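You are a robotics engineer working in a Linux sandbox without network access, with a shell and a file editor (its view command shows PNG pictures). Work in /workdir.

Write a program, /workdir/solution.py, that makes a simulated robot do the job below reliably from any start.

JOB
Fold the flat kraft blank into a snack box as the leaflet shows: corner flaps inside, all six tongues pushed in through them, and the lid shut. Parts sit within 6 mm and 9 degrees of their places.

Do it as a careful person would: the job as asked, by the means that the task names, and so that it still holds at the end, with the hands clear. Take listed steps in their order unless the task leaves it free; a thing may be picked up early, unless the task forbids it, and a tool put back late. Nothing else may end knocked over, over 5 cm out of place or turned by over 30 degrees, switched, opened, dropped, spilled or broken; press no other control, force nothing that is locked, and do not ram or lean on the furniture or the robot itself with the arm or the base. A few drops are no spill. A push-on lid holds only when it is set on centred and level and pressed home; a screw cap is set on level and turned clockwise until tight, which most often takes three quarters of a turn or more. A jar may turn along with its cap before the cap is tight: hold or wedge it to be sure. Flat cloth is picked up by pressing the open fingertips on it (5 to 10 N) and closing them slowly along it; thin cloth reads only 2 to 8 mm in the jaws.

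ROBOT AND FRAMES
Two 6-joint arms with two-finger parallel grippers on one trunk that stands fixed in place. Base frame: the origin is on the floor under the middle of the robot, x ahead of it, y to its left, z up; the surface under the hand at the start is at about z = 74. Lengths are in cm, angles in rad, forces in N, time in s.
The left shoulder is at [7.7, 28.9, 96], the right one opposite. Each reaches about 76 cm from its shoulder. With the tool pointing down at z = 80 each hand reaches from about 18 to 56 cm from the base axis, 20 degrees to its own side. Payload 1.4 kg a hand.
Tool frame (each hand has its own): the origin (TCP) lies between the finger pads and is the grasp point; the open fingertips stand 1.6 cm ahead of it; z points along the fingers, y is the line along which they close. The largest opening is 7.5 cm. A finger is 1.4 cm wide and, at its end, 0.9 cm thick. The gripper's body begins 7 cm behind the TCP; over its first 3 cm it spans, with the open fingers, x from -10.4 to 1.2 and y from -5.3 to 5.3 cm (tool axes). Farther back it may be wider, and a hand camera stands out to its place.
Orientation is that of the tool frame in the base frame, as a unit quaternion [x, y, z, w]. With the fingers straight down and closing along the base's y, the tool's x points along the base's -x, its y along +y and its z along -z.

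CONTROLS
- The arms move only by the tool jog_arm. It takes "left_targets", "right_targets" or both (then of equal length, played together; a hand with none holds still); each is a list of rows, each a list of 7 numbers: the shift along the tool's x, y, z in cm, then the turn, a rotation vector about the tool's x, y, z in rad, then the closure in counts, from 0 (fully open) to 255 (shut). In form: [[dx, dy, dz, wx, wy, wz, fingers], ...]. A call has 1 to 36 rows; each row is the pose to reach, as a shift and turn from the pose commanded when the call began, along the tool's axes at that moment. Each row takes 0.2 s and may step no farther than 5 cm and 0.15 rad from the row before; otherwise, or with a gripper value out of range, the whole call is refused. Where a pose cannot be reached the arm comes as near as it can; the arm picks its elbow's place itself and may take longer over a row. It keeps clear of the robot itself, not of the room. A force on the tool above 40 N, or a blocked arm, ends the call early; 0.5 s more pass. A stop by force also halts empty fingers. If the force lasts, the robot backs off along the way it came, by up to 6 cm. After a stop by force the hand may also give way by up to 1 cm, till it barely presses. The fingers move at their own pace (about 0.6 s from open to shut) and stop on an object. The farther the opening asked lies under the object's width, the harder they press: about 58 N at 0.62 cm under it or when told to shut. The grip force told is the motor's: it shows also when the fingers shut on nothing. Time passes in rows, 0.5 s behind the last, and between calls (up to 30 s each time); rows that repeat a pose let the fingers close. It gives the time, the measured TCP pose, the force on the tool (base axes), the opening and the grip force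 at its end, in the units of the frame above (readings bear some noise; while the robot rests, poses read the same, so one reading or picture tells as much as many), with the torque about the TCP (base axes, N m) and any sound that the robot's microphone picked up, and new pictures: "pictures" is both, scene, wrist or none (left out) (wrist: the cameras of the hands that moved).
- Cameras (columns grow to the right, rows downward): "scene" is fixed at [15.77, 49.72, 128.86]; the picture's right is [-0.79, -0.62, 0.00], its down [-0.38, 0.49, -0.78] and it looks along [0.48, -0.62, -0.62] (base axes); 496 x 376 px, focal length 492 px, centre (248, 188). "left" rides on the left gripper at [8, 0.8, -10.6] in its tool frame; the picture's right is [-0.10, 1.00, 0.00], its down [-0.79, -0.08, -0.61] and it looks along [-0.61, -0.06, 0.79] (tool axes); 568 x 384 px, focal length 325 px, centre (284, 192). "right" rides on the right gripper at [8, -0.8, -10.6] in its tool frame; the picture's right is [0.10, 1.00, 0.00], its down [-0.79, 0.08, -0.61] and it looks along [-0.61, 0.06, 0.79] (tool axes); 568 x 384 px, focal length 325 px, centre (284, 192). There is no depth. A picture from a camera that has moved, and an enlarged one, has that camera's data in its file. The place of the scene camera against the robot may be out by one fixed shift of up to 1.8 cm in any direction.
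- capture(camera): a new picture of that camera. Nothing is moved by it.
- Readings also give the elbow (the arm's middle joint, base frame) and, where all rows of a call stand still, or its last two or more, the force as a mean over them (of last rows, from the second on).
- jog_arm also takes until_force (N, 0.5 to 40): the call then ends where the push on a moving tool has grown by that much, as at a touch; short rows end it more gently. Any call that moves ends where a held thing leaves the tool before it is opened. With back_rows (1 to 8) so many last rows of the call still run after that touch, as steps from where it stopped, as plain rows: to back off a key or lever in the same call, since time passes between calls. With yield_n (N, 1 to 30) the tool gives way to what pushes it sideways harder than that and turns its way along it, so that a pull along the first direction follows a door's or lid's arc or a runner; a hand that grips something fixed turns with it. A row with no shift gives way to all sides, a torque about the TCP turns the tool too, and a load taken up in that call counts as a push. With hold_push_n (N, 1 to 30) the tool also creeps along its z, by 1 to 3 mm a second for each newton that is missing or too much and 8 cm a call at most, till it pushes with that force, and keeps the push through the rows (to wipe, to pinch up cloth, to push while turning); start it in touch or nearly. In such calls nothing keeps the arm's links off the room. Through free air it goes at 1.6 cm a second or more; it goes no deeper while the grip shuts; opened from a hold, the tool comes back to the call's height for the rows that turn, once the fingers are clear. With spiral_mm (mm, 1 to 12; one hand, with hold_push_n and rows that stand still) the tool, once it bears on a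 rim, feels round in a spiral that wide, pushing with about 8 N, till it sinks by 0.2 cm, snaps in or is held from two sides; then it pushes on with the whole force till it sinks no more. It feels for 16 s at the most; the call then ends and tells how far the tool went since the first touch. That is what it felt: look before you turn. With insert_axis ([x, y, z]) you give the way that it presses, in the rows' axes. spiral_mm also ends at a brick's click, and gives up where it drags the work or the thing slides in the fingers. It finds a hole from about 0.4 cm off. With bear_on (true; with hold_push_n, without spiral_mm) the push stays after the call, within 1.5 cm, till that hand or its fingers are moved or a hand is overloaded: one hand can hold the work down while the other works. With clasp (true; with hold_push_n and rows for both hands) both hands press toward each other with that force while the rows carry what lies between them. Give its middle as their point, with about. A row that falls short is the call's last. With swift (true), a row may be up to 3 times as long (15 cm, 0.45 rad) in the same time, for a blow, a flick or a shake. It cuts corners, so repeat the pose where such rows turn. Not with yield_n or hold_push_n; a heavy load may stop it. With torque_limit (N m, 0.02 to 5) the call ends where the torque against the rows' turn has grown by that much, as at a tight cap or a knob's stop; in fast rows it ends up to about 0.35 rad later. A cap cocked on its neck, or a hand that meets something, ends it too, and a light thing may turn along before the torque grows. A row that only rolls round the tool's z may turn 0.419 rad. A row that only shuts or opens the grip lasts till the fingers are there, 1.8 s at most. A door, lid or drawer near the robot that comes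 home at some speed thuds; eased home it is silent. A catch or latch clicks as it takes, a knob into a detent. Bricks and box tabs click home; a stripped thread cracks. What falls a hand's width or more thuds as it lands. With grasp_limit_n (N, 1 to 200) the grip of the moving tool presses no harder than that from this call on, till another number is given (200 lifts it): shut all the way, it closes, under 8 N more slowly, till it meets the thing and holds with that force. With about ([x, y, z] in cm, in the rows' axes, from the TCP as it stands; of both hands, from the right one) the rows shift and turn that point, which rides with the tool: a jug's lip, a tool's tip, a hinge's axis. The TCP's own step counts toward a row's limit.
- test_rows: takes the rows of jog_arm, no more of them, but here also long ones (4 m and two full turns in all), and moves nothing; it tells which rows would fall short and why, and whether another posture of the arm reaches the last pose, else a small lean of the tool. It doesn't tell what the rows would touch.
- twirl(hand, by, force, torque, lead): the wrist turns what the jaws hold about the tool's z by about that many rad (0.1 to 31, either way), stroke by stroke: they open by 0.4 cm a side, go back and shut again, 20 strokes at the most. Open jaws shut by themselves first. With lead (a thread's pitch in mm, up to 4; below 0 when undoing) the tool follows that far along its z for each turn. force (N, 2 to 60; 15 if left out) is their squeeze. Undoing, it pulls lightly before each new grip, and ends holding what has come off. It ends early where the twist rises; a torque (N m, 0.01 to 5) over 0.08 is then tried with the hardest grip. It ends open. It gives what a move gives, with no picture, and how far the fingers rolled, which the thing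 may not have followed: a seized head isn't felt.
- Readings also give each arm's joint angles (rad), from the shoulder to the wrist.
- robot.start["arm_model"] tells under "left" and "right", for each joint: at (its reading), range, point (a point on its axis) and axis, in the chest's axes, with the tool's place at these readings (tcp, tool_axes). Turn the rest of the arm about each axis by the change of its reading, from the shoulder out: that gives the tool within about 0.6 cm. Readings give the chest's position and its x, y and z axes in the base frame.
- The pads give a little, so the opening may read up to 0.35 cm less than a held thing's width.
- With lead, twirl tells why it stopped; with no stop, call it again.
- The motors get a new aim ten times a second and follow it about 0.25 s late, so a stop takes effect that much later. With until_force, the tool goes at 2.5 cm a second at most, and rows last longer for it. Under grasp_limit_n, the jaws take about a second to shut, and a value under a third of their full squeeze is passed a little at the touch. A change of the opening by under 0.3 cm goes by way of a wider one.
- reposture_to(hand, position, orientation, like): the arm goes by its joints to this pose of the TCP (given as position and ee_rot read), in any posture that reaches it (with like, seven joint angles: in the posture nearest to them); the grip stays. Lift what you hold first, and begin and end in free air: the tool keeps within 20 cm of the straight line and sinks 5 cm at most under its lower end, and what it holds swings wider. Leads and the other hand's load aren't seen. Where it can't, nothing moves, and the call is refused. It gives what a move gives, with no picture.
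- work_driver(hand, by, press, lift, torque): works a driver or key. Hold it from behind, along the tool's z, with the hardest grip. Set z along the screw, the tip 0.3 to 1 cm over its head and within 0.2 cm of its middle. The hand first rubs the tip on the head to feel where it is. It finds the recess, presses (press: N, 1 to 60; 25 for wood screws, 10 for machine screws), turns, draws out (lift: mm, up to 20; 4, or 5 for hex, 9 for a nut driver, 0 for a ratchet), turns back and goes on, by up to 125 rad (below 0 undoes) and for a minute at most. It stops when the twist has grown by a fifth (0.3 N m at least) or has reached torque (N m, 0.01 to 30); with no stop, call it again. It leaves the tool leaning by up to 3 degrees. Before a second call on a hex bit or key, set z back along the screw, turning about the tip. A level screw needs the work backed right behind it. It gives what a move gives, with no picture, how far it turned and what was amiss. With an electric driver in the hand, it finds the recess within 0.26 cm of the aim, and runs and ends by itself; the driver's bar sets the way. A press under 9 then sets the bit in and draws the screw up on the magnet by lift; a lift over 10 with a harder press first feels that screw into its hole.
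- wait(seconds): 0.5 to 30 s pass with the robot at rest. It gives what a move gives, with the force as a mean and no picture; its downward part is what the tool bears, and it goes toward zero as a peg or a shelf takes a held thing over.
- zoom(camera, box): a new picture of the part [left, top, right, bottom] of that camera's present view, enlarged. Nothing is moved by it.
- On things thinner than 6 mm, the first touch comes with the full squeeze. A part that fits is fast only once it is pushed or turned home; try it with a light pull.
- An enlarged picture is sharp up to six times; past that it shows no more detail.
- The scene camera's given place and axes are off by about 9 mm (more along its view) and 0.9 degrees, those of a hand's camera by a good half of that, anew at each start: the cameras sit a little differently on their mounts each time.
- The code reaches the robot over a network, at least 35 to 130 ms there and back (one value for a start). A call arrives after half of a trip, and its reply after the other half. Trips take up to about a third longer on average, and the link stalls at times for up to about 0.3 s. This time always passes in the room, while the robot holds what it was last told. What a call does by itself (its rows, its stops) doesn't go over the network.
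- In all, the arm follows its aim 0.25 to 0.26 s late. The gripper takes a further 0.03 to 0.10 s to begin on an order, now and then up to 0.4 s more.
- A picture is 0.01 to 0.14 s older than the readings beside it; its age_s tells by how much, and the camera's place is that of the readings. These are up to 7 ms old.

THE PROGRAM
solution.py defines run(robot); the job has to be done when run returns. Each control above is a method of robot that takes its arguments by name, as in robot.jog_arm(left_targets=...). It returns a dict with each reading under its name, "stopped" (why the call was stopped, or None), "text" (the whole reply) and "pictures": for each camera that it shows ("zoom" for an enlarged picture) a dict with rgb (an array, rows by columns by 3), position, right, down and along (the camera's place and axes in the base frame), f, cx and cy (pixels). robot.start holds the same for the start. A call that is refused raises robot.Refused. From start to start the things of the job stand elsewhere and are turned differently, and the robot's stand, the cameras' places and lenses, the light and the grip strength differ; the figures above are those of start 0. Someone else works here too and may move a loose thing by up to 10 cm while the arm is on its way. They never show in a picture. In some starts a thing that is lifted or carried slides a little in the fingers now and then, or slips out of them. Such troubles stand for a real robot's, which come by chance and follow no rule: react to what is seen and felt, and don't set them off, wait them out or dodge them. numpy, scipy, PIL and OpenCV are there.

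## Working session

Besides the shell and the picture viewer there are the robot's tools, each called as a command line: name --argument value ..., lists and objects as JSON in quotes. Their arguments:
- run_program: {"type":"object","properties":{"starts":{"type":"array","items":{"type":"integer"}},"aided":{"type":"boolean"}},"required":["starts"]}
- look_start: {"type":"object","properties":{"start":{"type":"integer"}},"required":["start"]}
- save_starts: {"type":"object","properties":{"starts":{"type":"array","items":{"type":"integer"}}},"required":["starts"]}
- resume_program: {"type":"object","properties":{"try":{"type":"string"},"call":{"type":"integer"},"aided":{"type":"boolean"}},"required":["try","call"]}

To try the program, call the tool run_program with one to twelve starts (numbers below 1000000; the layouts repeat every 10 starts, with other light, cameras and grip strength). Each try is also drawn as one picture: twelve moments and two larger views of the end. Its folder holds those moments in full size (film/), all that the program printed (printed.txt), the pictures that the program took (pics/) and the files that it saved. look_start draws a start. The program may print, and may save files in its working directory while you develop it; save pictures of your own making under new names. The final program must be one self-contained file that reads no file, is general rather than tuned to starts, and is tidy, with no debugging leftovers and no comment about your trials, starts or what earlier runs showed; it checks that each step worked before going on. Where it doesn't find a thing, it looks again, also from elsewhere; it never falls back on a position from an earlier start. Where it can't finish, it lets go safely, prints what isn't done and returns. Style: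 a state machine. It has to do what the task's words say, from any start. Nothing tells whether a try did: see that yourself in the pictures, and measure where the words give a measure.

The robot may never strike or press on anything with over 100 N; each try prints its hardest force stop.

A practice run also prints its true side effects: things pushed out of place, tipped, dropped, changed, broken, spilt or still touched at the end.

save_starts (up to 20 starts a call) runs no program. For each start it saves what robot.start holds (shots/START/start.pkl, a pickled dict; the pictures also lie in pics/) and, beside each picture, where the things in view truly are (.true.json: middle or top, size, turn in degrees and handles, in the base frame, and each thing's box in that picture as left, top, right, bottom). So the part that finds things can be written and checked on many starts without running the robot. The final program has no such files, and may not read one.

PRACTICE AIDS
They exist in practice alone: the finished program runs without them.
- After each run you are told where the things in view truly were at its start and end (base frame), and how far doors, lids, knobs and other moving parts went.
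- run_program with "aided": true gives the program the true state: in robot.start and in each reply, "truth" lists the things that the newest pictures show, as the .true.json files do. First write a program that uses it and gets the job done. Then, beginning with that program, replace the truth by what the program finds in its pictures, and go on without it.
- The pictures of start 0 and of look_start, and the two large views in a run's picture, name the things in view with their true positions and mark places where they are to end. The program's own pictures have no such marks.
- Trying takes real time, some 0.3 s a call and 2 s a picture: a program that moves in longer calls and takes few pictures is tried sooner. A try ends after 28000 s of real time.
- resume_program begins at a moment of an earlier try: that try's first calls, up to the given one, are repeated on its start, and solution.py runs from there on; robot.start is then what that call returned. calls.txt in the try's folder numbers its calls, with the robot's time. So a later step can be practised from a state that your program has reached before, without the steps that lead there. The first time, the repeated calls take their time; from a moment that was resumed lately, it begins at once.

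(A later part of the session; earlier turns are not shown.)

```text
truly, at the start (base frame, cm): kraft snack box middle [55.7, -0.2, 74.0], turned 23.0 degrees; kraft snack box left front tongue middle [46.6, -8.3, 75.0], turned to -0.0 degrees (shut 65.0, open 0.0); kraft snack box left front corner flap middle [50.2, -11.9, 74.7], turned to -0.0 degrees (shut 90.0, open 0.0); kraft snack box left wall middle [46.7, -4.1, 74.7], turned to 11.9 degrees (shut 90.0, open 0.0); kraft snack box left back tongue middle [43.6, -1.1, 75.0], turned to -0.0 degrees (shut 65.0, open 0.0); large gold collar middle [53.5, -25.0, 75.7], turned -90.0 degrees; kraft snack box left lid tongue middle [38.7, 16.1, 74.4], turned to -0.0 degrees (shut 36.0, open 0.0); kraft snack box left lid corner flap middle [37.5, 19.5, 74.3], turned to -0.0 degrees (shut 90.0, open 0.0); kraft snack box left lid skirt middle [40.5, 12.8, 74.3], turned to 12.0 degrees (shut 90.0, open 0.0); kraft snack box left back corner flap middle [44.6, 4.3, 74.0], turned to 0.0 degrees (shut 90.0, open 0.0); kraft snack box front wall middle [59.2, -8.3, 74.7], turned to 11.8 degrees (shut 90.0, open 0.0); kraft snack box lid lip middle [45.8, 23.0, 74.4], turned to 12.0 degrees (shut 90.0, open 0.0); kraft snack box lid middle [48.7, 16.3, 74.0], turned to -0.0 degrees (shut 90.0, open 0.0); kraft snack box back wall middle [52.2, 8.0, 74.0], turned to -0.0 degrees (shut 90.0, open 0.0); kraft snack box right lid corner flap middle [54.2, 26.6, 74.3], turned to -0.0 degrees (shut 90.0, open 0.0); kraft snack box right lid tongue middle [55.7, 23.4, 74.4], turned to -0.0 degrees (shut 36.0, open 0.0)
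truly, at the end (base frame, cm): kraft snack box middle [55.7, -0.2, 74.0], turned 23.0 degrees; kraft snack box left lid corner flap middle [37.5, 19.5, 74.3], turned to -0.0 degrees (shut 90.0, open 0.0); kraft snack box lid lip middle [45.8, 23.0, 74.4], turned to 12.0 degrees (shut 90.0, open 0.0); kraft snack box left lid tongue middle [38.7, 16.1, 74.4], turned to -0.0 degrees (shut 36.0, open 0.0); kraft snack box left lid skirt middle [40.5, 12.8, 74.3], turned to 12.0 degrees (shut 90.0, open 0.0); large gold collar middle [53.5, -25.0, 75.7], turned -90.0 degrees; tower base middle [54.5, -44.5, 75.7], turned -90.0 degrees; kraft snack box right lid corner flap middle [54.2, 26.6, 74.3], turned to -0.0 degrees (shut 90.0, open 0.0); kraft snack box lid middle [48.7, 16.3, 74.0], turned to -0.0 degrees (shut 90.0, open 0.0); kraft snack box right lid tongue middle [55.7, 23.4, 74.4], turned to -0.0 degrees (shut 36.0, open 0.0); kraft snack box left front corner flap middle [50.2, -11.9, 74.7], turned to -0.0 degrees (shut 90.0, open 0.0); kraft snack box left front tongue middle [46.6, -8.3, 75.0], turned to -0.0 degrees (shut 65.0, open 0.0); kraft snack box right lid skirt middle [56.9, 19.8, 74.3], turned to 12.0 degrees (shut 90.0, open 0.0); kraft tape roll middle [64.5, 39.5, 75.8], turned -90.0 degrees; kraft snack box left back corner flap middle [44.6, 4.3, 74.0], turned to 0.0 degrees (shut 90.0, open 0.0); kraft snack box left wall middle [46.7, -4.1, 74.7], turned to 11.9 degrees (shut 90.0, open 0.0)
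truly, parts that move: kraft snack box left front tongue turns from 65 (shut) to 0 (open) degrees: -0 at the start, -0 to -0 on the way, -0 at the end; kraft snack box left front corner flap turns from 90 (shut) to 0 (open) degrees: -0 at the start, -0 to -0 on the way, -0 at the end; kraft snack box left wall turns from 90 (shut) to 0 (open) degrees: 11.9 at the start, 11.9 to 11.9 on the way, 11.9 at the end; kraft snack box left back tongue turns from 65 (shut) to 0 (open) degrees: -0 at the start, -0 to -0 on the way, -0 at the end; kraft snack box left lid tongue turns from 36 (shut) to 0 (open) degrees: -0 at the start, -0 to -0 on the way, -0 at the end; kraft snack box left lid corner flap turns from 90 (shut) to 0 (open) degrees: -0 at the start, -0 to -0 on the way, -0 at the end; kraft snack box left lid skirt turns from 90 (shut) to 0 (open) degrees: 12 at the start, 12 to 12 on the way, 12 at the end; kraft snack box left back corner flap turns from 90 (shut) to 0 (open) degrees: 0 at the start, 0 to 0 on the way, 0 at the end
   calib left 100 659 680 [-0.96 -0.6  -0.64]
   calib left 100 743 753 [1.54 0.61 0.36]
   calib left 100 730 750 [-0.36 -0.41  0.31]
   calib left 0 453 456 [-0.03  0.02 -0.  ]
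   calib left 0 529 532 [-0.18  0.06 -0.12]
   calib left 0 639 645 [ 0.03  0.16 -0.15]
   calib left 0 589 591 [-0.07 -0.02 -0.01]
   calib left 0 619 624 [ 0.08  0.14 -0.05]
   calib left 0 480 491 [ 0.09 -0.02 -0.  ]
   calib left 0 628 646 [-0.   -0.12  0.04]
   calib left 0 619 710 [ 0.09  0.05 -0.06]
   calib right 100 911 919 [-0.84  0.83 -1.18]
   calib right 100 639 650 [-0.67  0.3   0.25]
   calib right 100 655 660 [ 0.75 -0.08  0.36]
   calib right 0 631 637 [ 0.1  -0.08 -0.07]
   calib right 0 477 479 [ 0.02 -0.08 -0.1 ]
   calib right 0 477 487 [ 0.01 -0.02  0.05]
   calib right 0 436 441 [-0.2  -0.17 -0.21]
   calib right 0 535 537 [-0.03  0.03  0.01]
   calib right 0 645 658 [-0.46 -0.2   0.03]
   calib right 0 481 491 [-0.08 -0.08  0.13]
   calib right 0 263 733 [-0.8  -0.25  0.23]
   calib right 60 660 679 [-0.88 -0.29 -0.96]
left [-0.54  0.57  0.8  -0.3   0.59  2.94] [ 0.33  0.62 -0.08] [ 0.18 -1.2   0.06  0.03  0.02  0.29  0.31] [-0.79 -0.16  0.78] [ 0.36 -0.28 -0.09]
right [ 0.56  0.88 -0.46 -1.69 -1.76  3.9 ] [-0.33 -0.62 -0.1 ] [ 0.25 -0.97  0.06  0.16 -0.1   0.39  0.67] [-0.88 -0.01  1.26] [-0.13  0.28  0.25]
RESULT 22 1.81 [56.18  0.91 74.03] [-0.    0.   23.73] box=[55.7, -0.2, 74.0] 23.0 t0 t 172 18:15:08
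SNAP 069_start12 call 48

start 13: the program ran to its end; ended at 98 s after 48 calls; force stops 0; side effects: none; picture: runs/069_start13/film.png
truly, at the start (base frame, cm): kraft snack box middle [48.0, 4.8, 74.0], turned 7.0 degrees; kraft snack box left lid skirt middle [36.9, 21.4, 74.3], turned to 12.0 degrees (shut 90.0, open 0.0); kraft snack box left back corner flap middle [38.6, 12.1, 74.0], turned to 0.0 degrees (shut 90.0, open 0.0); kraft snack box left back tongue middle [36.1, 7.2, 75.0], turned to -0.0 degrees (shut 65.0, open 0.0); kraft snack box left lid tongue middle [36.1, 25.1, 74.4], turned to -0.0 degrees (shut 36.0, open 0.0); kraft snack box back wall middle [46.9, 13.6, 74.0], turned to -0.0 degrees (shut 90.0, open 0.0); kraft snack box left lid corner flap middle [35.8, 28.6, 74.3], turned to -0.0 degrees (shut 90.0, open 0.0); kraft snack box lid middle [45.8, 22.6, 74.0], turned to -0.0 degrees (shut 90.0, open 0.0); kraft snack box left wall middle [38.3, 3.5, 74.7], turned to 12.0 degrees (shut 90.0, open 0.0); kraft snack box lid lip middle [44.8, 29.8, 74.4], turned to 12.0 degrees (shut 90.0, open 0.0); kraft snack box left front tongue middle [37.1, -0.6, 75.0], turned to -0.0 degrees (shut 65.0, open 0.0); kraft snack box left front corner flap middle [39.6, -5.0, 74.7], turned to -0.0 degrees (shut 90.0, open 0.0); kraft snack box right back corner flap middle [55.3, 14.3, 74.0], turned to 0.0 degrees (shut 90.0, open 0.0); kraft snack box right lid skirt middle [54.6, 23.7, 74.3], turned to 12.0 degrees (shut 90.0, open 0.0); kraft snack box right lid tongue middle [54.4, 27.5, 74.4], turned to -0.0 degrees (shut 36.0, open 0.0); kraft snack box right lid corner flap middle [53.8, 31.0, 74.3], turned to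 -0.0 degrees (shut 90.0, open 0.0)
truly, at the end (base frame, cm): kraft snack box middle [48.0, 4.8, 74.0], turned 7.0 degrees; kraft snack box left lid corner flap middle [35.8, 28.6, 74.3], turned to -0.0 degrees (shut 90.0, open 0.0); kraft snack box left lid tongue middle [36.1, 25.1, 74.4], turned to -0.0 degrees (shut 36.0, open 0.0); tower base middle [44.5, -39.5, 75.7], turned -90.0 degrees; kraft snack box left lid skirt middle [36.9, 21.4, 74.3], turned to 12.0 degrees (shut 90.0, open 0.0); kraft snack box lid lip middle [44.8, 29.8, 74.4], turned to 12.0 degrees (shut 90.0, open 0.0); large gold collar middle [43.5, -20.0, 75.7], turned -90.0 degrees; kraft snack box lid middle [45.8, 22.6, 74.0], turned to -0.0 degrees (shut 90.0, open 0.0); kraft snack box right lid corner flap middle [53.8, 31.0, 74.3], turned to -0.0 degrees (shut 90.0, open 0.0); kraft snack box left back corner flap middle [38.6, 12.1, 74.0], turned to 0.0 degrees (shut 90.0, open 0.0); kraft tape roll middle [54.5, 44.5, 75.8], turned -90.0 degrees; kraft snack box right lid tongue middle [54.4, 27.5, 74.4], turned to -0.0 degrees (shut 36.0, open 0.0); kraft snack box right lid skirt middle [54.6, 23.7, 74.3], turned to 12.0 degrees (shut 90.0, open 0.0); kraft snack box left back tongue middle [36.1, 7.2, 75.0], turned to -0.0 degrees (shut 65.0, open 0.0); kraft snack box back wall middle [46.9, 13.6, 74.0], turned to -0.0 degrees (shut 90.0, open 0.0); kraft snack box left front corner flap middle [39.6, -5.0, 74.7], turned to -0.0 degrees (shut 90.0, open 0.0)
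truly, parts that move: kraft snack box left lid skirt turns from 90 (shut) to 0 (open) degrees: 12 at the start, 12 to 12 on the way, 12 at the end; kraft snack box left back corner flap turns from 90 (shut) to 0 (open) degrees: 0 at the start, 0 to 0 on the way, 0 at the end; kraft snack box left back tongue turns from 65 (shut) to 0 (open) degrees: -0 at the start, -0 to -0 on the way, -0 at the end; kraft snack box left lid tongue turns from 36 (shut) to 0 (open) degrees: -0 at the start, -0 to -0 on the way, -0 at the end; kraft snack box back wall turns from 90 (shut) to 0 (open) degrees: -0 at the start, -0 to -0 on the way, -0 at the end; kraft snack box left lid corner flap turns from 90 (shut) to 0 (open) degrees: -0 at the start, -0 to -0 on the way, -0 at the end; kraft snack box lid turns from 90 (shut) to 0 (open) degrees: -0 at the start, -0 to -0 on the way, -0 at the end; kraft snack box left wall turns from 90 (shut) to 0 (open) degrees: 12 at the start, 12 to 12 on the way, 12 at the end
   calib left 100 610 612 [-0.1  -0.22  0.63]
   calib left 100 676 689 [ 0.33 -0.68  0.76]
   calib left 100 555 564 [-0.13 -0.26  0.03]
   calib left 0 501 506 [ 0.01 -0.41 -0.06]
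   calib left 0 655 657 [ 0.16 -0.1  -0.06]
   calib left 0 661 669 [-0.15  0.03 -0.15]
   calib left 0 550 560 [-0.02 -0.09 -0.06]
   calib left 0 513 523 [ 0.02  0.03 -0.01]
   calib left 0 717 735 [-0.04 -0.01 -0.01]
   calib left 0 559 559 [-0.01 -0.02  0.04]
   calib left 0 643 645 [-0.06 -0.11 -0.07]
   calib right 100 844 866 [-0.85 -0.27 -0.02]
   calib right 100 675 680 [-0.92 -0.21 -0.23]
   calib right 100 609 614 [-0.14 -0.12 -0.07]
   calib right 0 512 512 [-0.08 -0.05  0.02]
   calib right 0 690 739 [ 0.05 -0.04 -0.1 ]
   calib right 0 567 578 [-0.05 -0.   -0.02]
   calib right 0 485 485 [ 0.02 -0.02 -0.07]
   calib right 0 153 478 [ 1.32 -0.04 -0.3 ]
   calib right 60 514 515 [0.37 0.54 1.42]
   calib right 0 582 598 [-0.45 -0.35 -1.38]
   calib right 0 479 481 [ 0.07  0.12 -0.73]
   calib right 0 755 772 [-0.29 -0.03 -0.38]
left [-0.62  0.34  0.26  0.19 -0.12  1.6 ] [ 0.43  0.17 -0.06] [ 0.19 -0.61  0.07  0.05 -0.01  0.37  0.25] [ 1.03 -0.32 -0.83] [0.37 0.16 0.17]
right [ 0.26  0.74  1.04 -3.76 -0.69  1.05] [-0.43 -0.17  1.2 ] [-0.31 -0.45  0.03 -0.27 -0.47 -1.15  0.65] [ 0.25 -0.34 -0.02] [-0.28 -0.38  0.27]
RESULT 22 2.57 [48.6   5.34 74.03] [0.   0.   8.09] box=[48.0, 4.8, 74.0] 7.0 t0 t 187 18:14:43
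SNAP 069_start13 call 48

start 14: the program ran to its end; ended at 120 s after 48 calls; force stops 0; side effects: none; picture: runs/069_start14/film.png
truly, at the start (base frame, cm): kraft snack box middle [54.1, -5.1, 74.0], turned 41.0 degrees; kraft snack box left lid corner flap middle [30.7, 8.1, 74.3], turned to -0.0 degrees (shut 90.0, open 0.0); kraft snack box left lid tongue middle [32.9, 5.3, 74.4], turned to -0.0 degrees (shut 36.0, open 0.0); kraft snack box lid lip middle [37.6, 14.0, 74.4], turned to 12.0 degrees (shut 90.0, open 0.0); kraft snack box left lid skirt middle [35.6, 2.6, 74.3], turned to 12.0 degrees (shut 90.0, open 0.0); kraft snack box lid middle [42.4, 8.5, 74.0], turned to -0.0 degrees (shut 90.0, open 0.0); kraft snack box left back tongue middle [42.8, -9.7, 75.0], turned to -0.0 degrees (shut 65.0, open 0.0); kraft snack box left front tongue middle [47.9, -15.6, 75.0], turned to -0.0 degrees (shut 65.0, open 0.0); kraft snack box left wall middle [46.6, -11.6, 74.7], turned to 11.9 degrees (shut 90.0, open 0.0); kraft snack box right lid corner flap middle [44.5, 19.9, 74.3], turned to -0.0 degrees (shut 90.0, open 0.0); kraft snack box right lid tongue middle [47.0, 17.3, 74.4], turned to -0.0 degrees (shut 36.0, open 0.0); kraft snack box right lid skirt middle [49.2, 14.3, 74.3], turned to 12.0 degrees (shut 90.0, open 0.0); kraft snack box left back corner flap middle [42.1, -4.2, 74.0], turned to 0.0 degrees (shut 90.0, open 0.0); kraft snack box left front corner flap middle [52.4, -17.9, 74.7], turned to -0.0 degrees (shut 90.0, open 0.0); kraft snack box back wall middle [48.3, 1.6, 74.0], turned to -0.0 degrees (shut 90.0, open 0.0); large gold collar middle [53.5, -30.0, 75.7], turned -90.0 degrees
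truly, at the end (base frame, cm): kraft snack box middle [54.1, -5.1, 74.0], turned 41.0 degrees; kraft snack box right lid corner flap middle [44.5, 19.9, 74.3], turned to -0.0 degrees (shut 90.0, open 0.0); kraft snack box lid lip middle [37.6, 14.0, 74.4], turned to 12.0 degrees (shut 90.0, open 0.0); large gold collar middle [53.5, -30.0, 75.7], turned -90.0 degrees; kraft snack box right lid tongue middle [47.0, 17.3, 74.4], turned to -0.0 degrees (shut 36.0, open 0.0); kraft snack box left front tongue middle [47.9, -15.6, 75.0], turned to -0.0 degrees (shut 65.0, open 0.0); kraft snack box left lid corner flap middle [30.7, 8.1, 74.3], turned to -0.0 degrees (shut 90.0, open 0.0); tower base middle [54.5, -49.5, 75.7], turned -90.0 degrees; kraft snack box left back tongue middle [42.8, -9.7, 75.0], turned to -0.0 degrees (shut 65.0, open 0.0); kraft snack box left front corner flap middle [52.4, -17.9, 74.7], turned to -0.0 degrees (shut 90.0, open 0.0); kraft snack box right lid skirt middle [49.2, 14.3, 74.3], turned to 12.0 degrees (shut 90.0, open 0.0); kraft snack box left wall middle [46.6, -11.6, 74.7], turned to 11.9 degrees (shut 90.0, open 0.0); kraft snack box left lid tongue middle [32.9, 5.3, 74.4], turned to -0.0 degrees (shut 36.0, open 0.0); kraft snack box lid middle [42.4, 8.5, 74.0], turned to -0.0 degrees (shut 90.0, open 0.0); kraft snack box left lid skirt middle [35.6, 2.6, 74.3], turned to 12.0 degrees (shut 90.0, open 0.0); kraft snack box left back corner flap middle [42.1, -4.2, 74.0], turned to 0.0 degrees (shut 90.0, open 0.0)
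truly, parts that move: kraft snack box left lid corner flap turns from 90 (shut) to 0 (open) degrees: -0 at the start, -0 to -0 on the way, -0 at the end; kraft snack box left lid tongue turns from 36 (shut) to 0 (open) degrees: -0 at the start, -0 to -0 on the way, -0 at the end; kraft snack box lid lip turns from 90 (shut) to 0 (open) degrees: 12 at the start, 12 to 12 on the way, 12 at the end; kraft snack box left lid skirt turns from 90 (shut) to 0 (open) degrees: 12 at the start, 12 to 12 on the way, 12 at the end; kraft snack box lid turns from 90 (shut) to 0 (open) degrees: -0 at the start, -0 to -0 on the way, -0 at the end; kraft snack box left back tongue turns from 65 (shut) to 0 (open) degrees: -0 at the start, -0 to -0 on the way, -0 at the end; kraft snack box left front tongue turns from 65 (shut) to 0 (open) degrees: -0 at the start, -0 to -0 on the way, -0 at the end; kraft snack box left wall turns from 90 (shut) to 0 (open) degrees: 11.9 at the start, 11.9 to 11.9 on the way, 11.9 at the end
   calib left 100 658 670 [-1.67 -1.9  -0.76]
   calib left 100 664 678 [-0.88 -0.42  0.29]
   calib left 100 416 438 [ 0.86 -0.43  0.31]
   calib left 0 507 515 [0.15 0.23 0.01]
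   calib left 0 565 580 [-0.    0.   -0.04]
   calib left 0 712 727 [-0.02 -0.25  0.07]
   calib left 0 466 474 [ 0.06 -0.01 -0.15]
   calib left 0 474 485 [-0.06 -0.02 -0.03]
   calib left 0 305 312 [-0.07 -0.17  0.01]
   calib left 0 415 422 [-0.12 -0.06  0.08]
   calib left 0 639 640 [ 0.09  0.   -0.02]
   calib right 100 878 882 [ 0.12  0.18 -0.36]
   calib right 100 573 582 [ 0.42 -0.22 -0.08]
   calib right 100 606 621 [-0.15 -0.09 -0.15]
   calib right 0 528 532 [ 0.1 -0.3 -0.1]
   calib right 0 592 601 [-0.17  0.05 -0.11]
   calib right 0 475 477 [ 0.02 -0.11 -0.11]
   calib right 0 496 498 [ 0.03 -0.09 -0.01]
   calib right 0 524 525 [-0.13  0.17 -0.09]
   calib right 0 601 603 [ 0.02  0.04 -0.03]
   calib right 0 593 601 [ 0.02 -0.04 -0.15]
   calib right 0 514 517 [ 0.04 -0.03  0.  ]
left [-0.22  0.63  0.41  0.11  0.13  1.36] [-0.13  0.19 -0.1 ] [ 0.21 -0.98  0.02  0.05 -0.03  0.35  0.44] [-1.02 -0.01  0.83] [-0.08 -0.65 -0.11]
right [-0.28  0.24  0.33  0.17 -1.82  0.17] [ 0.13 -0.19  0.05] [-0.25 -0.45 -0.03  0.02  0.02  0.31  0.41] [-0.37  0.19  0.4 ] [-0.13 -0.58 -0.1 ]
RESULT 22 0.68 [53.86 -4.87 74.03] [-0.   -0.   40.94] box=[54.1, -5.1, 74.0] 41.0 t0 t 210 18:15:08
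SNAP 069_start14 call 48

start 15: the program ran to its end; ended at 93 s after 48 calls; force stops 0; side effects: none; picture: runs/069_start15/film.png
truly, at the start (base frame, cm): kraft snack box middle [50.4, -12.8, 74.0], turned 2.0 degrees; kraft snack box left front tongue middle [39.0, -17.1, 75.0], turned to -0.0 degrees (shut 65.0, open 0.0); kraft snack box left front corner flap middle [41.1, -21.7, 74.7], turned to -0.0 degrees (shut 90.0, open 0.0); kraft snack box left lid tongue middle [40.3, 8.6, 74.4], turned to -0.0 degrees (shut 36.0, open 0.0); kraft snack box left lid skirt middle [40.8, 4.8, 74.3], turned to 12.0 degrees (shut 90.0, open 0.0); kraft snack box left lid corner flap middle [40.3, 12.1, 74.3], turned to -0.0 degrees (shut 90.0, open 0.0); kraft snack box left wall middle [40.5, -13.1, 74.7], turned to 12.0 degrees (shut 90.0, open 0.0); kraft snack box left back tongue middle [38.7, -9.3, 75.0], turned to -0.0 degrees (shut 65.0, open 0.0); kraft snack box left back corner flap middle [41.6, -4.6, 74.0], turned to 0.0 degrees (shut 90.0, open 0.0); kraft snack box front wall middle [50.7, -21.5, 74.7], turned to 12.0 degrees (shut 90.0, open 0.0); kraft snack box lid lip middle [49.4, 12.5, 74.4], turned to 12.0 degrees (shut 90.0, open 0.0); kraft snack box lid middle [49.7, 5.2, 74.0], turned to -0.0 degrees (shut 90.0, open 0.0); large gold collar middle [48.5, -35.0, 75.7], turned -90.0 degrees; kraft snack box back wall middle [50.0, -3.9, 74.0], turned to -0.0 degrees (shut 90.0, open 0.0); kraft snack box right lid skirt middle [58.6, 5.5, 74.3], turned to 12.0 degrees (shut 90.0, open 0.0); kraft snack box right lid tongue middle [58.8, 9.3, 74.4], turned to -0.0 degrees (shut 36.0, open 0.0)
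truly, at the end (base frame, cm): kraft snack box middle [50.4, -12.8, 74.0], turned 2.0 degrees; kraft snack box left front corner flap middle [41.1, -21.7, 74.7], turned to -0.0 degrees (shut 90.0, open 0.0); large gold collar middle [48.5, -35.0, 75.7], turned -90.0 degrees; kraft snack box left front tongue middle [39.0, -17.1, 75.0], turned to -0.0 degrees (shut 65.0, open 0.0); kraft snack box left wall middle [40.5, -13.1, 74.7], turned to 12.0 degrees (shut 90.0, open 0.0); kraft snack box front wall middle [50.7, -21.5, 74.7], turned to 12.0 degrees (shut 90.0, open 0.0); tower base middle [49.5, -54.5, 75.7], turned -90.0 degrees; kraft snack box left back tongue middle [38.7, -9.3, 75.0], turned to -0.0 degrees (shut 65.0, open 0.0); kraft tape roll middle [59.5, 29.5, 75.8], turned -90.0 degrees; kraft snack box lid lip middle [49.4, 12.5, 74.4], turned to 12.0 degrees (shut 90.0, open 0.0); kraft snack box left lid skirt middle [40.8, 4.8, 74.3], turned to 12.0 degrees (shut 90.0, open 0.0); tape dispenser middle [62.4, 46.0, 78.5], turned -90.0 degrees; kraft snack box left back corner flap middle [41.6, -4.6, 74.0], turned to 0.0 degrees (shut 90.0, open 0.0); kraft snack box right front corner flap middle [60.3, -21.0, 74.7], turned to -0.0 degrees (shut 90.0, open 0.0); small gold collar middle [66.0, -37.5, 75.5], turned -90.0 degrees; kraft snack box lid middle [49.7, 5.2, 74.0], turned to -0.0 degrees (shut 90.0, open 0.0)
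truly, parts that move: kraft snack box left front tongue turns from 65 (shut) to 0 (open) degrees: -0 at the start, -0 to -0 on the way, -0 at the end; kraft snack box left front corner flap turns from 90 (shut) to 0 (open) degrees: -0 at the start, -0 to -0 on the way, -0 at the end; kraft snack box left lid tongue turns from 36 (shut) to 0 (open) degrees: -0 at the start, -0 to -0 on the way, -0 at the end; kraft snack box left lid skirt turns from 90 (shut) to 0 (open) degrees: 12 at the start, 12 to 12 on the way, 12 at the end; kraft snack box left lid corner flap turns from 90 (shut) to 0 (open) degrees: -0 at the start, -0 to -0 on the way, -0 at the end; kraft snack box left wall turns from 90 (shut) to 0 (open) degrees: 12 at the start, 12 to 12 on the way, 12 at the end; kraft snack box left back tongue turns from 65 (shut) to 0 (open) degrees: -0 at the start, -0 to -0 on the way, -0 at the end; kraft snack box left back corner flap turns from 90 (shut) to 0 (open) degrees: 0 at the start, 0 to 0 on the way, 0 at the end
   calib left 100 856 861 [-3.99 -1.62 -0.95]
   calib left 100 761 764 [-0.65 -0.85  0.32]
   calib left 100 440 442 [ 0.5   0.24 -0.17]
   calib left 0 851 856 [ 0.   -0.19 -0.1 ]
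   calib left 0 495 496 [-0.05 -0.2   0.  ]
   calib left 0 700 702 [ 0.08  0.06 -0.2 ]
   calib left 0 705 709 [0.03 0.15 0.04]
   calib left 0 550 553 [-0.    0.06  0.01]
   calib left 0 700 714 [ 0.03  0.12 -0.02]
   calib left 0 551 558 [ 0.01  0.03 -0.04]
   calib left 0 537 544 [ 0.03  0.03 -0.08]
   calib right 100 738 742 [-0.91 -0.5   0.52]
   calib right 100 776 780 [-0.78  0.76  0.28]
   calib right 100 609 611 [-0.15  0.23  0.13]
   calib right 0 741 754 [ 0.22 -0.33 -0.17]
   calib right 0 655 667 [-0.03 -0.02 -0.03]
   calib right 0 650 650 [-0.04  0.15 -0.08]
   calib right 0 529 531 [-0.02  0.01 -0.11]
   calib right 0 723 735 [-0.21  0.3  -0.08]
   calib right 0 637 646 [-0.1  -0.05  0.01]
   calib right 0 537 541 [-0.13 -0.15 -0.01]
   calib right 0 633 637 [-0.18  0.1  -0.03]
left [-0.23  0.03  0.16 -0.18  0.31 -0.76] [ 0.43 -0.17 -0.1 ] [ 0.15 -0.28  0.03  0.05  0.02  0.38  0.38] [-0.6   0.39  1.09] [-0.18 -0.09 -0.24]
right [ 0.73  0.57  0.   -2.81  2.06 -1.57] [-0.43  0.17 -0.12] [ 0.12 -1.05  0.08  0.05 -0.01  0.33  0.36] [ 1.19 -0.02 -0.73] [-0.21  0.62 -0.11]
RESULT 22 0.68 [ 51.04 -12.69  74.03] [ 0.   -0.    2.52] box=[50.4, -12.8, 74.0] 2.0 t0 t 160 18:14:56
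SNAP 069_start15 call 48

start 16: the program crashed; ended at 101 s after 45 calls; force stops 0; side effects: none; picture: runs/069_start16/film.png
truly, at the start (base frame, cm): kraft snack box middle [52.7, -11.2, 74.0], turned 24.0 degrees; kraft snack box left lid corner flap middle [34.0, 8.1, 74.3], turned to -0.0 degrees (shut 90.0, open 0.0); kraft snack box left lid tongue middle [35.4, 4.8, 74.4], turned to -0.0 degrees (shut 36.0, open 0.0); kraft snack box left lid skirt middle [37.2, 1.5, 74.3], turned to 12.0 degrees (shut 90.0, open 0.0); kraft snack box lid lip middle [42.3, 11.9, 74.4], turned to 12.0 degrees (shut 90.0, open 0.0); kraft snack box lid middle [45.3, 5.2, 74.0], turned to -0.0 degrees (shut 90.0, open 0.0); kraft snack box left front tongue middle [43.7, -19.5, 75.0], turned to -0.0 degrees (shut 65.0, open 0.0); kraft snack box left back tongue middle [40.5, -12.4, 75.0], turned to -0.0 degrees (shut 65.0, open 0.0); kraft snack box left wall middle [43.7, -15.2, 74.7], turned to 12.0 degrees (shut 90.0, open 0.0); kraft snack box left back corner flap middle [41.5, -6.9, 74.0], turned to 0.0 degrees (shut 90.0, open 0.0); kraft snack box left front corner flap middle [47.4, -23.0, 74.7], turned to -0.0 degrees (shut 90.0, open 0.0); kraft snack box right lid corner flap middle [50.6, 15.6, 74.3], turned to -0.0 degrees (shut 90.0, open 0.0); kraft snack box right lid tongue middle [52.2, 12.4, 74.4], turned to -0.0 degrees (shut 36.0, open 0.0); kraft snack box back wall middle [49.0, -3.1, 74.0], turned to -0.0 degrees (shut 90.0, open 0.0); kraft snack box right lid skirt middle [53.5, 8.9, 74.3], turned to 12.0 degrees (shut 90.0, open 0.0); large gold collar middle [48.5, -35.0, 75.7], turned -90.0 degrees
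truly, at the end (base frame, cm): kraft snack box middle [52.7, -11.2, 74.0], turned 24.0 degrees; kraft snack box back wall middle [49.0, -3.1, 74.0], turned to -0.0 degrees (shut 90.0, open 0.0); kraft snack box left back corner flap middle [41.5, -6.9, 74.0], turned to 0.0 degrees (shut 90.0, open 0.0); kraft snack box left back tongue middle [40.5, -12.4, 75.0], turned to -0.0 degrees (shut 65.0, open 0.0); kraft snack box left wall middle [43.7, -15.2, 74.7], turned to 12.0 degrees (shut 90.0, open 0.0); kraft snack box right back corner flap middle [56.9, 0.0, 74.0], turned to 0.0 degrees (shut 90.0, open 0.0); kraft snack box lid middle [45.3, 5.2, 74.0], turned to -0.0 degrees (shut 90.0, open 0.0); kraft snack box right wall middle [61.7, -7.1, 74.7], turned to 12.0 degrees (shut 90.0, open 0.0); kraft snack box left front tongue middle [43.7, -19.5, 75.0], turned to -0.0 degrees (shut 65.0, open 0.0); kraft snack box right back tongue middle [61.6, -2.9, 75.0], turned to -0.0 degrees (shut 65.0, open 0.0); kraft snack box left lid skirt middle [37.2, 1.5, 74.3], turned to 12.0 degrees (shut 90.0, open 0.0); kraft snack box front wall middle [56.3, -19.2, 74.7], turned to 12.0 degrees (shut 90.0, open 0.0); kraft snack box left front corner flap middle [47.4, -23.0, 74.7], turned to -0.0 degrees (shut 90.0, open 0.0); kraft snack box right front tongue middle [64.8, -10.0, 75.0], turned to -0.0 degrees (shut 65.0, open 0.0); kraft snack box right lid skirt middle [53.5, 8.9, 74.3], turned to 12.0 degrees (shut 90.0, open 0.0); kraft snack box left lid tongue middle [35.4, 4.8, 74.4], turned to -0.0 degrees (shut 36.0, open 0.0)
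truly, parts that move: kraft snack box left lid corner flap turns from 90 (shut) to 0 (open) degrees: -0 at the start, -0 to -0 on the way, -0 at the end; kraft snack box left lid tongue turns from 36 (shut) to 0 (open) degrees: -0 at the start, -0 to -0 on the way, -0 at the end; kraft snack box left lid skirt turns from 90 (shut) to 0 (open) degrees: 12 at the start, 12 to 12 on the way, 12 at the end; kraft snack box lid lip turns from 90 (shut) to 0 (open) degrees: 12 at the start, 12 to 12 on the way, 12 at the end; kraft snack box lid turns from 90 (shut) to 0 (open) degrees: -0 at the start, -0 to -0 on the way, -0 at the end; kraft snack box left front tongue turns from 65 (shut) to 0 (open) degrees: -0 at the start, -0 to -0 on the way, -0 at the end; kraft snack box left back tongue turns from 65 (shut) to 0 (open) degrees: -0 at the start, -0 to -0 on the way, -0 at the end; kraft snack box left wall turns from 90 (shut) to 0 (open) degrees: 12 at the start, 12 to 12 on the way, 12 at the end
   calib left 100 849 858 [ 0.59  1.48 -0.32]
   calib left 100 829 837 [ 0.03 -0.45  0.27]
   calib left 100 221 444 [-0.37 -0.03 -1.21]
   calib left 100 638 639 [ 0.29  0.13 -0.21]
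   calib left 0 431 431 [ 0.09  0.3  -0.28]
   calib left 0 518 526 [ 0.04 -0.15 -0.26]
   calib left 0 590 599 [-0.1   0.16 -0.08]
   calib left 0 784 792 [-0.08  0.08 -0.13]
   calib left 0 453 455 [ 0.23 -0.17  0.28]
   calib left 0 505 525 [-0.02 -0.16  0.1 ]
   calib left 0 723 726 [0.12 0.03 0.01]
   calib right 100 758 771 [-1.96  0.37 -0.8 ]
   calib right 100 664 666 [ 0.28 -0.07  0.06]
   calib right 100 607 635 [-0.18 -0.05  0.03]
   calib right 0 548 555 [ 0.04  0.02 -0.03]
   calib right 0 576 589 [ 0.1  -0.08 -0.01]
   calib right 0 446 451 [ 0.02 -0.05 -0.08]
   calib right 0 452 454 [ 0.03 -0.08 -0.04]
   calib right 0 687 696 [-0.22 -0.03 -0.07]
   calib right 0 570 574 [-0.19 -0.2  -0.02]
   calib right 0 553 556 [-0.1  -0.08 -0.1 ]
Traceback (most recent call last):
  File "solution.py", line 18, in run
    w.go(h,P);
    ~~~~^^^^^
  File "/workdir/src/h_work.py", line 186, in go
    end = hand.joints_for(pose)
  File "/workdir/src/e_motion.py", line 48, in joints_for
    raise Trouble(f"the {self.name} hand cannot reach {pose.p.round(1)}")
e_motion.Trouble: the right hand cannot reach [53.9 -7.3 81.4]

start 17: the program ran to its end; ended at 96 s after 48 calls; force stops 0; side effects: none; picture: runs/069_start17/film.png
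truly, at the start (base frame, cm): kraft snack box middle [44.6, -4.2, 74.0], turned -1.0 degrees; kraft snack box left front corner flap middle [34.7, -12.6, 74.7], turned to -0.0 degrees (shut 90.0, open 0.0); kraft snack box left front tongue middle [32.9, -7.8, 75.0], turned to -0.0 degrees (shut 65.0, open 0.0); kraft snack box front wall middle [44.3, -13.0, 74.7], turned to 11.8 degrees (shut 90.0, open 0.0); large gold collar middle [43.5, -30.0, 75.7], turned -90.0 degrees; kraft snack box left wall middle [34.7, -4.0, 74.7], turned to 11.9 degrees (shut 90.0, open 0.0); kraft snack box left back tongue middle [33.1, 0.0, 75.0], turned to -0.0 degrees (shut 65.0, open 0.0); kraft snack box left lid skirt middle [36.1, 13.9, 74.3], turned to 12.0 degrees (shut 90.0, open 0.0); kraft snack box left back corner flap middle [36.3, 4.5, 74.0], turned to 0.0 degrees (shut 90.0, open 0.0); kraft snack box left lid tongue middle [35.9, 17.7, 74.4], turned to -0.0 degrees (shut 36.0, open 0.0); kraft snack box right front corner flap middle [54.0, -13.1, 74.7], turned to -0.0 degrees (shut 90.0, open 0.0); kraft snack box left lid corner flap middle [36.1, 21.2, 74.3], turned to -0.0 degrees (shut 90.0, open 0.0); kraft snack box right front tongue middle [56.0, -8.4, 75.0], turned to -0.0 degrees (shut 65.0, open 0.0); kraft snack box back wall middle [44.8, 4.7, 74.0], turned to -0.0 degrees (shut 90.0, open 0.0); kraft snack box lid middle [45.0, 13.7, 74.0], turned to -0.0 degrees (shut 90.0, open 0.0); kraft snack box right wall middle [54.4, -4.5, 74.7], turned to 11.9 degrees (shut 90.0, open 0.0)
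truly, at the end (base frame, cm): kraft snack box middle [44.6, -4.2, 74.0], turned -1.0 degrees; large gold collar middle [43.5, -30.0, 75.7], turned -90.0 degrees; kraft snack box left lid corner flap middle [36.1, 21.2, 74.3], turned to -0.0 degrees (shut 90.0, open 0.0); tower base middle [44.5, -49.5, 75.7], turned -90.0 degrees; kraft snack box lid lip middle [45.2, 21.0, 74.4], turned to 12.0 degrees (shut 90.0, open 0.0); kraft snack box left lid skirt middle [36.1, 13.9, 74.3], turned to 12.0 degrees (shut 90.0, open 0.0); kraft tape roll middle [54.5, 34.5, 75.8], turned -90.0 degrees; kraft snack box left front corner flap middle [34.7, -12.6, 74.7], turned to -0.0 degrees (shut 90.0, open 0.0); kraft snack box lid middle [45.0, 13.7, 74.0], turned to -0.0 degrees (shut 90.0, open 0.0); kraft snack box front wall middle [44.3, -13.0, 74.7], turned to 11.8 degrees (shut 90.0, open 0.0); kraft snack box left front tongue middle [32.9, -7.8, 75.0], turned to -0.0 degrees (shut 65.0, open 0.0); kraft snack box right lid corner flap middle [54.3, 20.8, 74.3], turned to -0.0 degrees (shut 90.0, open 0.0); tape dispenser middle [57.4, 51.0, 78.5], turned -90.0 degrees; small gold collar middle [61.0, -32.5, 75.5], turned -90.0 degrees; kraft snack box left back corner flap middle [36.3, 4.5, 74.0], turned to 0.0 degrees (shut 90.0, open 0.0); kraft snack box left wall middle [34.7, -4.0, 74.7], turned to 11.9 degrees (shut 90.0, open 0.0)
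truly, parts that move: kraft snack box left front corner flap turns from 90 (shut) to 0 (open) degrees: -0 at the start, -0 to -0 on the way, -0 at the end; kraft snack box left front tongue turns from 65 (shut) to 0 (open) degrees: -0 at the start, -0 to -0 on the way, -0 at the end; kraft snack box front wall turns from 90 (shut) to 0 (open) degrees: 11.8 at the start, 11.8 to 11.8 on the way, 11.8 at the end; kraft snack box left wall turns from 90 (shut) to 0 (open) degrees: 11.9 at the start, 11.9 to 11.9 on the way, 11.9 at the end; kraft snack box left back tongue turns from 65 (shut) to 0 (open) degrees: -0 at the start, -0 to -0 on the way, -0 at the end; kraft snack box left lid skirt turns from 90 (shut) to 0 (open) degrees: 12 at the start, 12 to 12 on the way, 12 at the end; kraft snack box left back corner flap turns from 90 (shut) to 0 (open) degrees: 0 at the start, 0 to 0 on the way, 0 at the end; kraft snack box left lid tongue turns from 36 (shut) to 0 (open) degrees: -0 at the start, -0 to -0 on the way, -0 at the end
   calib left 100 717 725 [-0.74 -0.92  0.13]
   calib left 100 704 708 [-0.08 -0.84  0.01]
   calib left 100 592 595 [-0.09 -0.32 -0.18]
   calib left 0 421 421 [-0.21 -0.06 -0.12]
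   calib left 0 823 836 [-0.03 -0.32 -0.01]
   calib left 0 615 619 [ 0.02  0.06 -0.02]
   calib left 0 586 589 [-0.13  0.16 -0.07]
   calib left 0 722 727 [0.09 0.14 0.02]
   calib left 0 480 484 [-0.16 -0.05  0.07]
   calib left 0 587 591 [-0.04 -0.02  0.01]
   calib left 0 431 436 [-0.05  0.18 -0.01]
   calib right 100 819 824 [-2.23 -0.59 -0.16]
   calib right 100 858 898 [ 0.56  0.01 -0.13]
   calib right 100 564 565 [-0.05 -0.08  0.01]
   calib right 0 669 671 [-0.34  0.62  0.03]
   calib right 0 769 771 [ 0.02 -0.12 -0.18]
   calib right 0 630 630 [-0.07 -0.01 -0.23]
   calib right 0 484 488 [-0.12  0.14 -0.07]
   calib right 0 614 655 [-0.05  0.12  0.1 ]
   calib right 0 774 845 [-0.02  0.08  0.03]
   calib right 0 618 619 [ 0.04 -0.01  0.04]
   calib right 0 520 520 [ 0.1  -0.07  0.01]
left [-0.34  0.15 -0.21  3.75  0.43 -2.84] [ 0.33  0.07 -0.33] [ 0.17 -0.15  0.04  0.04  0.01  0.27  0.36] [0.05 0.42 0.18] [-0.43  0.25 -0.12]
right [ 0.3   0.39  0.39 -0.13 -0.73  2.24] [-0.33 -0.07 -0.07] [-0.3  -0.74  0.03  0.04  0.06  0.36  0.41] [ 0.85  0.1  -0.12] [0.24 0.41 0.02]
RESULT 22 0.76 [43.83 -3.74 74.03] [ 0.    0.   -0.91] box=[44.6, -4.2, 74.0] -1.0 t0 t 157 18:15:33
SNAP 069_start17 call 48

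start 18: the program ran to its end; ended at 96 s after 48 calls; force stops 0; side effects: none; picture: runs/069_start18/film.png
truly, at the start (base frame, cm): kraft snack box middle [51.2, -1.0, 74.0], turned 6.0 degrees; kraft snack box left front tongue middle [40.1, -6.0, 75.0], turned to -0.0 degrees (shut 65.0, open 0.0); kraft snack box left front corner flap middle [42.4, -10.5, 74.7], turned to -0.0 degrees (shut 90.0, open 0.0); kraft snack box left wall middle [41.4, -1.9, 74.7], turned to 12.0 degrees (shut 90.0, open 0.0); kraft snack box left back tongue middle [39.3, 1.8, 75.0], turned to -0.0 degrees (shut 65.0, open 0.0); kraft snack box left lid skirt middle [40.5, 16.0, 74.3], turned to 12.0 degrees (shut 90.0, open 0.0); kraft snack box left lid tongue middle [39.9, 19.7, 74.4], turned to -0.0 degrees (shut 36.0, open 0.0); kraft snack box left lid corner flap middle [39.7, 23.3, 74.3], turned to -0.0 degrees (shut 90.0, open 0.0); kraft snack box left back corner flap middle [42.0, 6.7, 74.0], turned to 0.0 degrees (shut 90.0, open 0.0); kraft snack box front wall middle [52.0, -9.7, 74.7], turned to 12.0 degrees (shut 90.0, open 0.0); large gold collar middle [48.5, -25.0, 75.7], turned -90.0 degrees; kraft snack box lid middle [49.4, 16.9, 74.0], turned to -0.0 degrees (shut 90.0, open 0.0); kraft snack box lid lip middle [48.7, 24.2, 74.4], turned to 12.0 degrees (shut 90.0, open 0.0); kraft snack box back wall middle [50.3, 7.9, 74.0], turned to -0.0 degrees (shut 90.0, open 0.0); kraft snack box right front corner flap middle [61.6, -8.6, 74.7], turned to -0.0 degrees (shut 90.0, open 0.0); kraft snack box right lid skirt middle [58.4, 17.7, 74.3], turned to 12.0 degrees (shut 90.0, open 0.0)
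truly, at the end (base frame, cm): kraft snack box middle [51.2, -1.0, 74.0], turned 6.0 degrees; kraft snack box left lid corner flap middle [39.7, 23.3, 74.3], turned to -0.0 degrees (shut 90.0, open 0.0); kraft snack box left lid tongue middle [39.9, 19.7, 74.4], turned to -0.0 degrees (shut 36.0, open 0.0); tower base middle [49.5, -44.5, 75.7], turned -90.0 degrees; large gold collar middle [48.5, -25.0, 75.7], turned -90.0 degrees; kraft snack box lid lip middle [48.7, 24.2, 74.4], turned to 12.0 degrees (shut 90.0, open 0.0); kraft snack box left lid skirt middle [40.5, 16.0, 74.3], turned to 12.0 degrees (shut 90.0, open 0.0); kraft snack box lid middle [49.4, 16.9, 74.0], turned to -0.0 degrees (shut 90.0, open 0.0); kraft tape roll middle [59.5, 39.5, 75.8], turned -90.0 degrees; kraft snack box left front corner flap middle [42.4, -10.5, 74.7], turned to -0.0 degrees (shut 90.0, open 0.0); kraft snack box right lid corner flap middle [57.8, 25.0, 74.3], turned to -0.0 degrees (shut 90.0, open 0.0); kraft snack box left back corner flap middle [42.0, 6.7, 74.0], turned to 0.0 degrees (shut 90.0, open 0.0); kraft snack box left front tongue middle [40.1, -6.0, 75.0], turned to -0.0 degrees (shut 65.0, open 0.0); kraft snack box right lid tongue middle [58.3, 21.5, 74.4], turned to -0.0 degrees (shut 36.0, open 0.0); kraft snack box right lid skirt middle [58.4, 17.7, 74.3], turned to 12.0 degrees (shut 90.0, open 0.0); kraft snack box left back tongue middle [39.3, 1.8, 75.0], turned to -0.0 degrees (shut 65.0, open 0.0)
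truly, parts that move: kraft snack box left front tongue turns from 65 (shut) to 0 (open) degrees: -0 at the start, -0 to -0 on the way, -0 at the end; kraft snack box left front corner flap turns from 90 (shut) to 0 (open) degrees: -0 at the start, -0 to -0 on the way, -0 at the end; kraft snack box left wall turns from 90 (shut) to 0 (open) degrees: 12 at the start, 12 to 12 on the way, 12 at the end; kraft snack box left back tongue turns from 65 (shut) to 0 (open) degrees: -0 at the start, -0 to -0 on the way, -0 at the end; kraft snack box left lid skirt turns from 90 (shut) to 0 (open) degrees: 12 at the start, 12 to 12 on the way, 12 at the end; kraft snack box left lid tongue turns from 36 (shut) to 0 (open) degrees: -0 at the start, -0 to -0 on the way, -0 at the end; kraft snack box left lid corner flap turns from 90 (shut) to 0 (open) degrees: -0 at the start, -0 to -0 on the way, -0 at the end; kraft snack box left back corner flap turns from 90 (shut) to 0 (open) degrees: 0 at the start, 0 to 0 on the way, 0 at the end
   calib left 100 737 743 [ 0.26 -1.14  0.81]
   calib left 100 747 750 [-0.01  0.42 -0.01]
   calib left 100 362 364 [ 1.07 -0.28  0.  ]
   calib left 0 520 525 [-0.49  0.13 -0.09]
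   calib left 0 684 687 [0.29 0.4  0.  ]
   calib left 0 664 670 [-0.69  0.44 -0.24]
   calib left 0 482 486 [-0.4  -0.19  0.1 ]
   calib left 0 572 578 [-0.07  0.03 -0.11]
   calib left 0 567 584 [-0.08 -0.01 -0.1 ]
   calib left 0 501 515 [ 0.12  0.11 -0.05]
   calib left 0 526 529 [ 0.08  0.03 -0.07]
   calib right 100 865 876 [-2.25  0.49  0.06]
   calib right 100 711 729 [ 0.07 -0.35 -0.14]
   calib right 100 564 568 [-0.15 -0.08  0.29]
   calib right 0 530 534 [ 0.    0.06 -0.  ]
   calib right 0 564 569 [-0.15 -0.01 -0.16]
   calib right 0 441 443 [-0.02 -0.04 -0.1 ]
   calib right 0 609 617 [-0.08  0.07  0.04]
   calib right 0 529 531 [-0.07  0.15 -0.01]
   calib right 0 438 438 [-0.1   0.08  0.04]
   calib right 0 764 782 [-0.01  0.05  0.01]
   calib right 0 558 563 [ 0.03 -0.1  -0.04]
left [-0.42  0.53 -0.19  2.78  0.15 -3.54] [ 0.53 -0.08 -0.27] [ 0.31 -0.76  0.05  0.05  0.01  0.59  0.33] [ 0.5   0.01 -0.57] [ 0.19 -0.42  0.2 ]
right [ 0.66 -0.13  0.42 -1.33  1.2   1.47] [-0.53  0.08 -0.07] [-0.16 -0.45  0.07  0.04  0.01  0.32  0.35] [ 0.13  0.43 -0.03] [-0.18  0.15 -0.21]
RESULT 22 0.75 [50.92 -0.6  74.03] [-0.   -0.    5.95] box=[51.2, -1.0, 74.0] 6.0 t0 t 165 18:14:56
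SNAP 069_start18 call 48

start 19: the program ran to its end; ended at 99 s after 48 calls; force stops 0; side effects: none; picture: runs/069_start19/film.png
truly, at the start (base frame, cm): kraft snack box middle [45.8, -3.4, 74.0], turned -21.0 degrees; large gold collar middle [43.5, -25.0, 75.7], turned -90.0 degrees; kraft snack box front wall middle [42.6, -11.6, 74.7], turned to 12.0 degrees (shut 90.0, open 0.0); kraft snack box left front corner flap middle [33.7, -7.9, 74.7], turned to -0.0 degrees (shut 90.0, open 0.0); kraft snack box right front corner flap middle [51.6, -14.9, 74.7], turned to -0.0 degrees (shut 90.0, open 0.0); kraft snack box left front tongue middle [33.6, -2.8, 75.0], turned to -0.0 degrees (shut 65.0, open 0.0); kraft snack box left back tongue middle [36.4, 4.5, 75.0], turned to -0.0 degrees (shut 65.0, open 0.0); kraft snack box right front tongue middle [55.1, -11.2, 75.0], turned to -0.0 degrees (shut 65.0, open 0.0); kraft snack box left wall middle [36.6, 0.2, 74.7], turned to 12.0 degrees (shut 90.0, open 0.0); kraft snack box right wall middle [54.9, -7.0, 74.7], turned to 12.0 degrees (shut 90.0, open 0.0); kraft snack box left back corner flap middle [41.0, 7.6, 74.0], turned to 0.0 degrees (shut 90.0, open 0.0); tower base middle [44.5, -44.5, 75.7], turned -90.0 degrees; small gold collar middle [61.0, -27.5, 75.5], turned -90.0 degrees; kraft snack box left lid skirt middle [44.0, 16.6, 74.3], turned to 12.0 degrees (shut 90.0, open 0.0); kraft snack box right back tongue middle [58.0, -3.9, 75.0], turned to -0.0 degrees (shut 65.0, open 0.0); kraft snack box left lid tongue middle [45.0, 20.2, 74.4], turned to -0.0 degrees (shut 36.0, open 0.0)
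truly, at the end (base frame, cm): kraft snack box middle [45.8, -3.4, 74.0], turned -21.0 degrees; large gold collar middle [43.5, -25.0, 75.7], turned -90.0 degrees; tower base middle [44.5, -44.5, 75.7], turned -90.0 degrees; kraft snack box left lid corner flap middle [46.5, 23.4, 74.3], turned to -0.0 degrees (shut 90.0, open 0.0); kraft snack box left lid tongue middle [45.0, 20.2, 74.4], turned to -0.0 degrees (shut 36.0, open 0.0); kraft snack box left lid skirt middle [44.0, 16.6, 74.3], turned to 12.0 degrees (shut 90.0, open 0.0); kraft tape roll middle [54.5, 39.5, 75.8], turned -90.0 degrees; kraft snack box front wall middle [42.6, -11.6, 74.7], turned to 12.0 degrees (shut 90.0, open 0.0); kraft snack box left front corner flap middle [33.7, -7.9, 74.7], turned to -0.0 degrees (shut 90.0, open 0.0); kraft snack box right front corner flap middle [51.6, -14.9, 74.7], turned to -0.0 degrees (shut 90.0, open 0.0); kraft snack box left back corner flap middle [41.0, 7.6, 74.0], turned to 0.0 degrees (shut 90.0, open 0.0); kraft snack box lid lip middle [54.9, 20.2, 74.4], turned to 12.0 degrees (shut 90.0, open 0.0); kraft snack box left back tongue middle [36.4, 4.5, 75.0], turned to -0.0 degrees (shut 65.0, open 0.0); kraft snack box left front tongue middle [33.6, -2.8, 75.0], turned to -0.0 degrees (shut 65.0, open 0.0); small gold collar middle [61.0, -27.5, 75.5], turned -90.0 degrees; thumb nut middle [62.0, -41.5, 75.8], turned 90.0 degrees
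truly, parts that move: kraft snack box front wall turns from 90 (shut) to 0 (open) degrees: 12 at the start, 12 to 12 on the way, 12 at the end; kraft snack box left front corner flap turns from 90 (shut) to 0 (open) degrees: -0 at the start, -0 to -0 on the way, -0 at the end; kraft snack box right front corner flap turns from 90 (shut) to 0 (open) degrees: -0 at the start, -0 to -0 on the way, -0 at the end; kraft snack box left front tongue turns from 65 (shut) to 0 (open) degrees: -0 at the start, -0 to -0 on the way, -0 at the end; kraft snack box left back tongue turns from 65 (shut) to 0 (open) degrees: -0 at the start, -0 to -0 on the way, -0 at the end; kraft snack box right front tongue turns from 65 (shut) to 0 (open) degrees: -0 at the start, -0 to -0 on the way, -0 at the end; kraft snack box left wall turns from 90 (shut) to 0 (open) degrees: 12 at the start, 12 to 12 on the way, 12 at the end; kraft snack box right wall turns from 90 (shut) to 0 (open) degrees: 12 at the start, 12 to 12 on the way, 12 at the end
   calib left 100 759 766 [ 0.16 -1.37 -0.52]
   calib left 100 542 558 [ 0.42  0.15 -0.1 ]
   calib left 100 448 450 [-0.11 -0.18  0.17]
   calib left 0 530 533 [-0.39 -0.6   0.01]
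   calib left 0 474 480 [ 0.02  0.06 -0.05]
   calib left 0 621 635 [-0.06 -0.23  0.11]
   calib left 0 520 526 [-0.04 -0.01 -0.07]
   calib left 0 512 523 [-0.03 -0.02 -0.02]
   calib left 0 705 716 [-0.06  0.05 -0.07]
   calib left 0 476 478 [-0.12  0.13  0.09]
   calib left 0 625 633 [-0.07 -0.06 -0.04]
   calib right 100 823 839 [ 0.23 -1.05 -0.04]
   calib right 100 801 830 [ 0.79 -0.16 -0.47]
   calib right 100 529 531 [-0.1   0.21  0.1 ]
   calib right 0 469 470 [0.07 0.1  0.05]
   calib right 0 678 699 [-0.04 -0.13 -0.13]
   calib right 0 522 527 [-0.03  0.03 -0.14]
   calib right 0 524 529 [-0.13  0.1  -0.08]
   calib right 0 757 764 [-0.12  0.05  0.06]
   calib right 0 613 613 [-0.13 -0.16 -0.03]
   calib right 0 563 565 [-0.23  0.08 -0.02]
   calib right 0 471 473 [-0.01 -0.03 -0.05]
left [ 0.23 -0.01  0.23 -2.41 -2.04 -1.25] [-0.61  0.14  0.17] [ 0.38 -0.29 -0.03  0.02  0.02  0.25  0.46] [ 0.58 -0.02  0.06] [-0.26 -0.84  0.11]
right [-1.13  0.13  0.05  3.1  -0.65  1.16] [ 0.61 -0.14 -0.35] [-0.34 -0.41 -0.13  0.04  0.01  0.34  0.45] [0.37 0.34 0.18] [-0.23  0.01 -0.18]
RESULT 22 0.7 [45.6  -4.06 74.03] [ -0.     0.   -22.25] box=[45.8, -3.4, 74.0] -21.0 t0 t 182 18:14:39
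SNAP 069_start19 call 48
```

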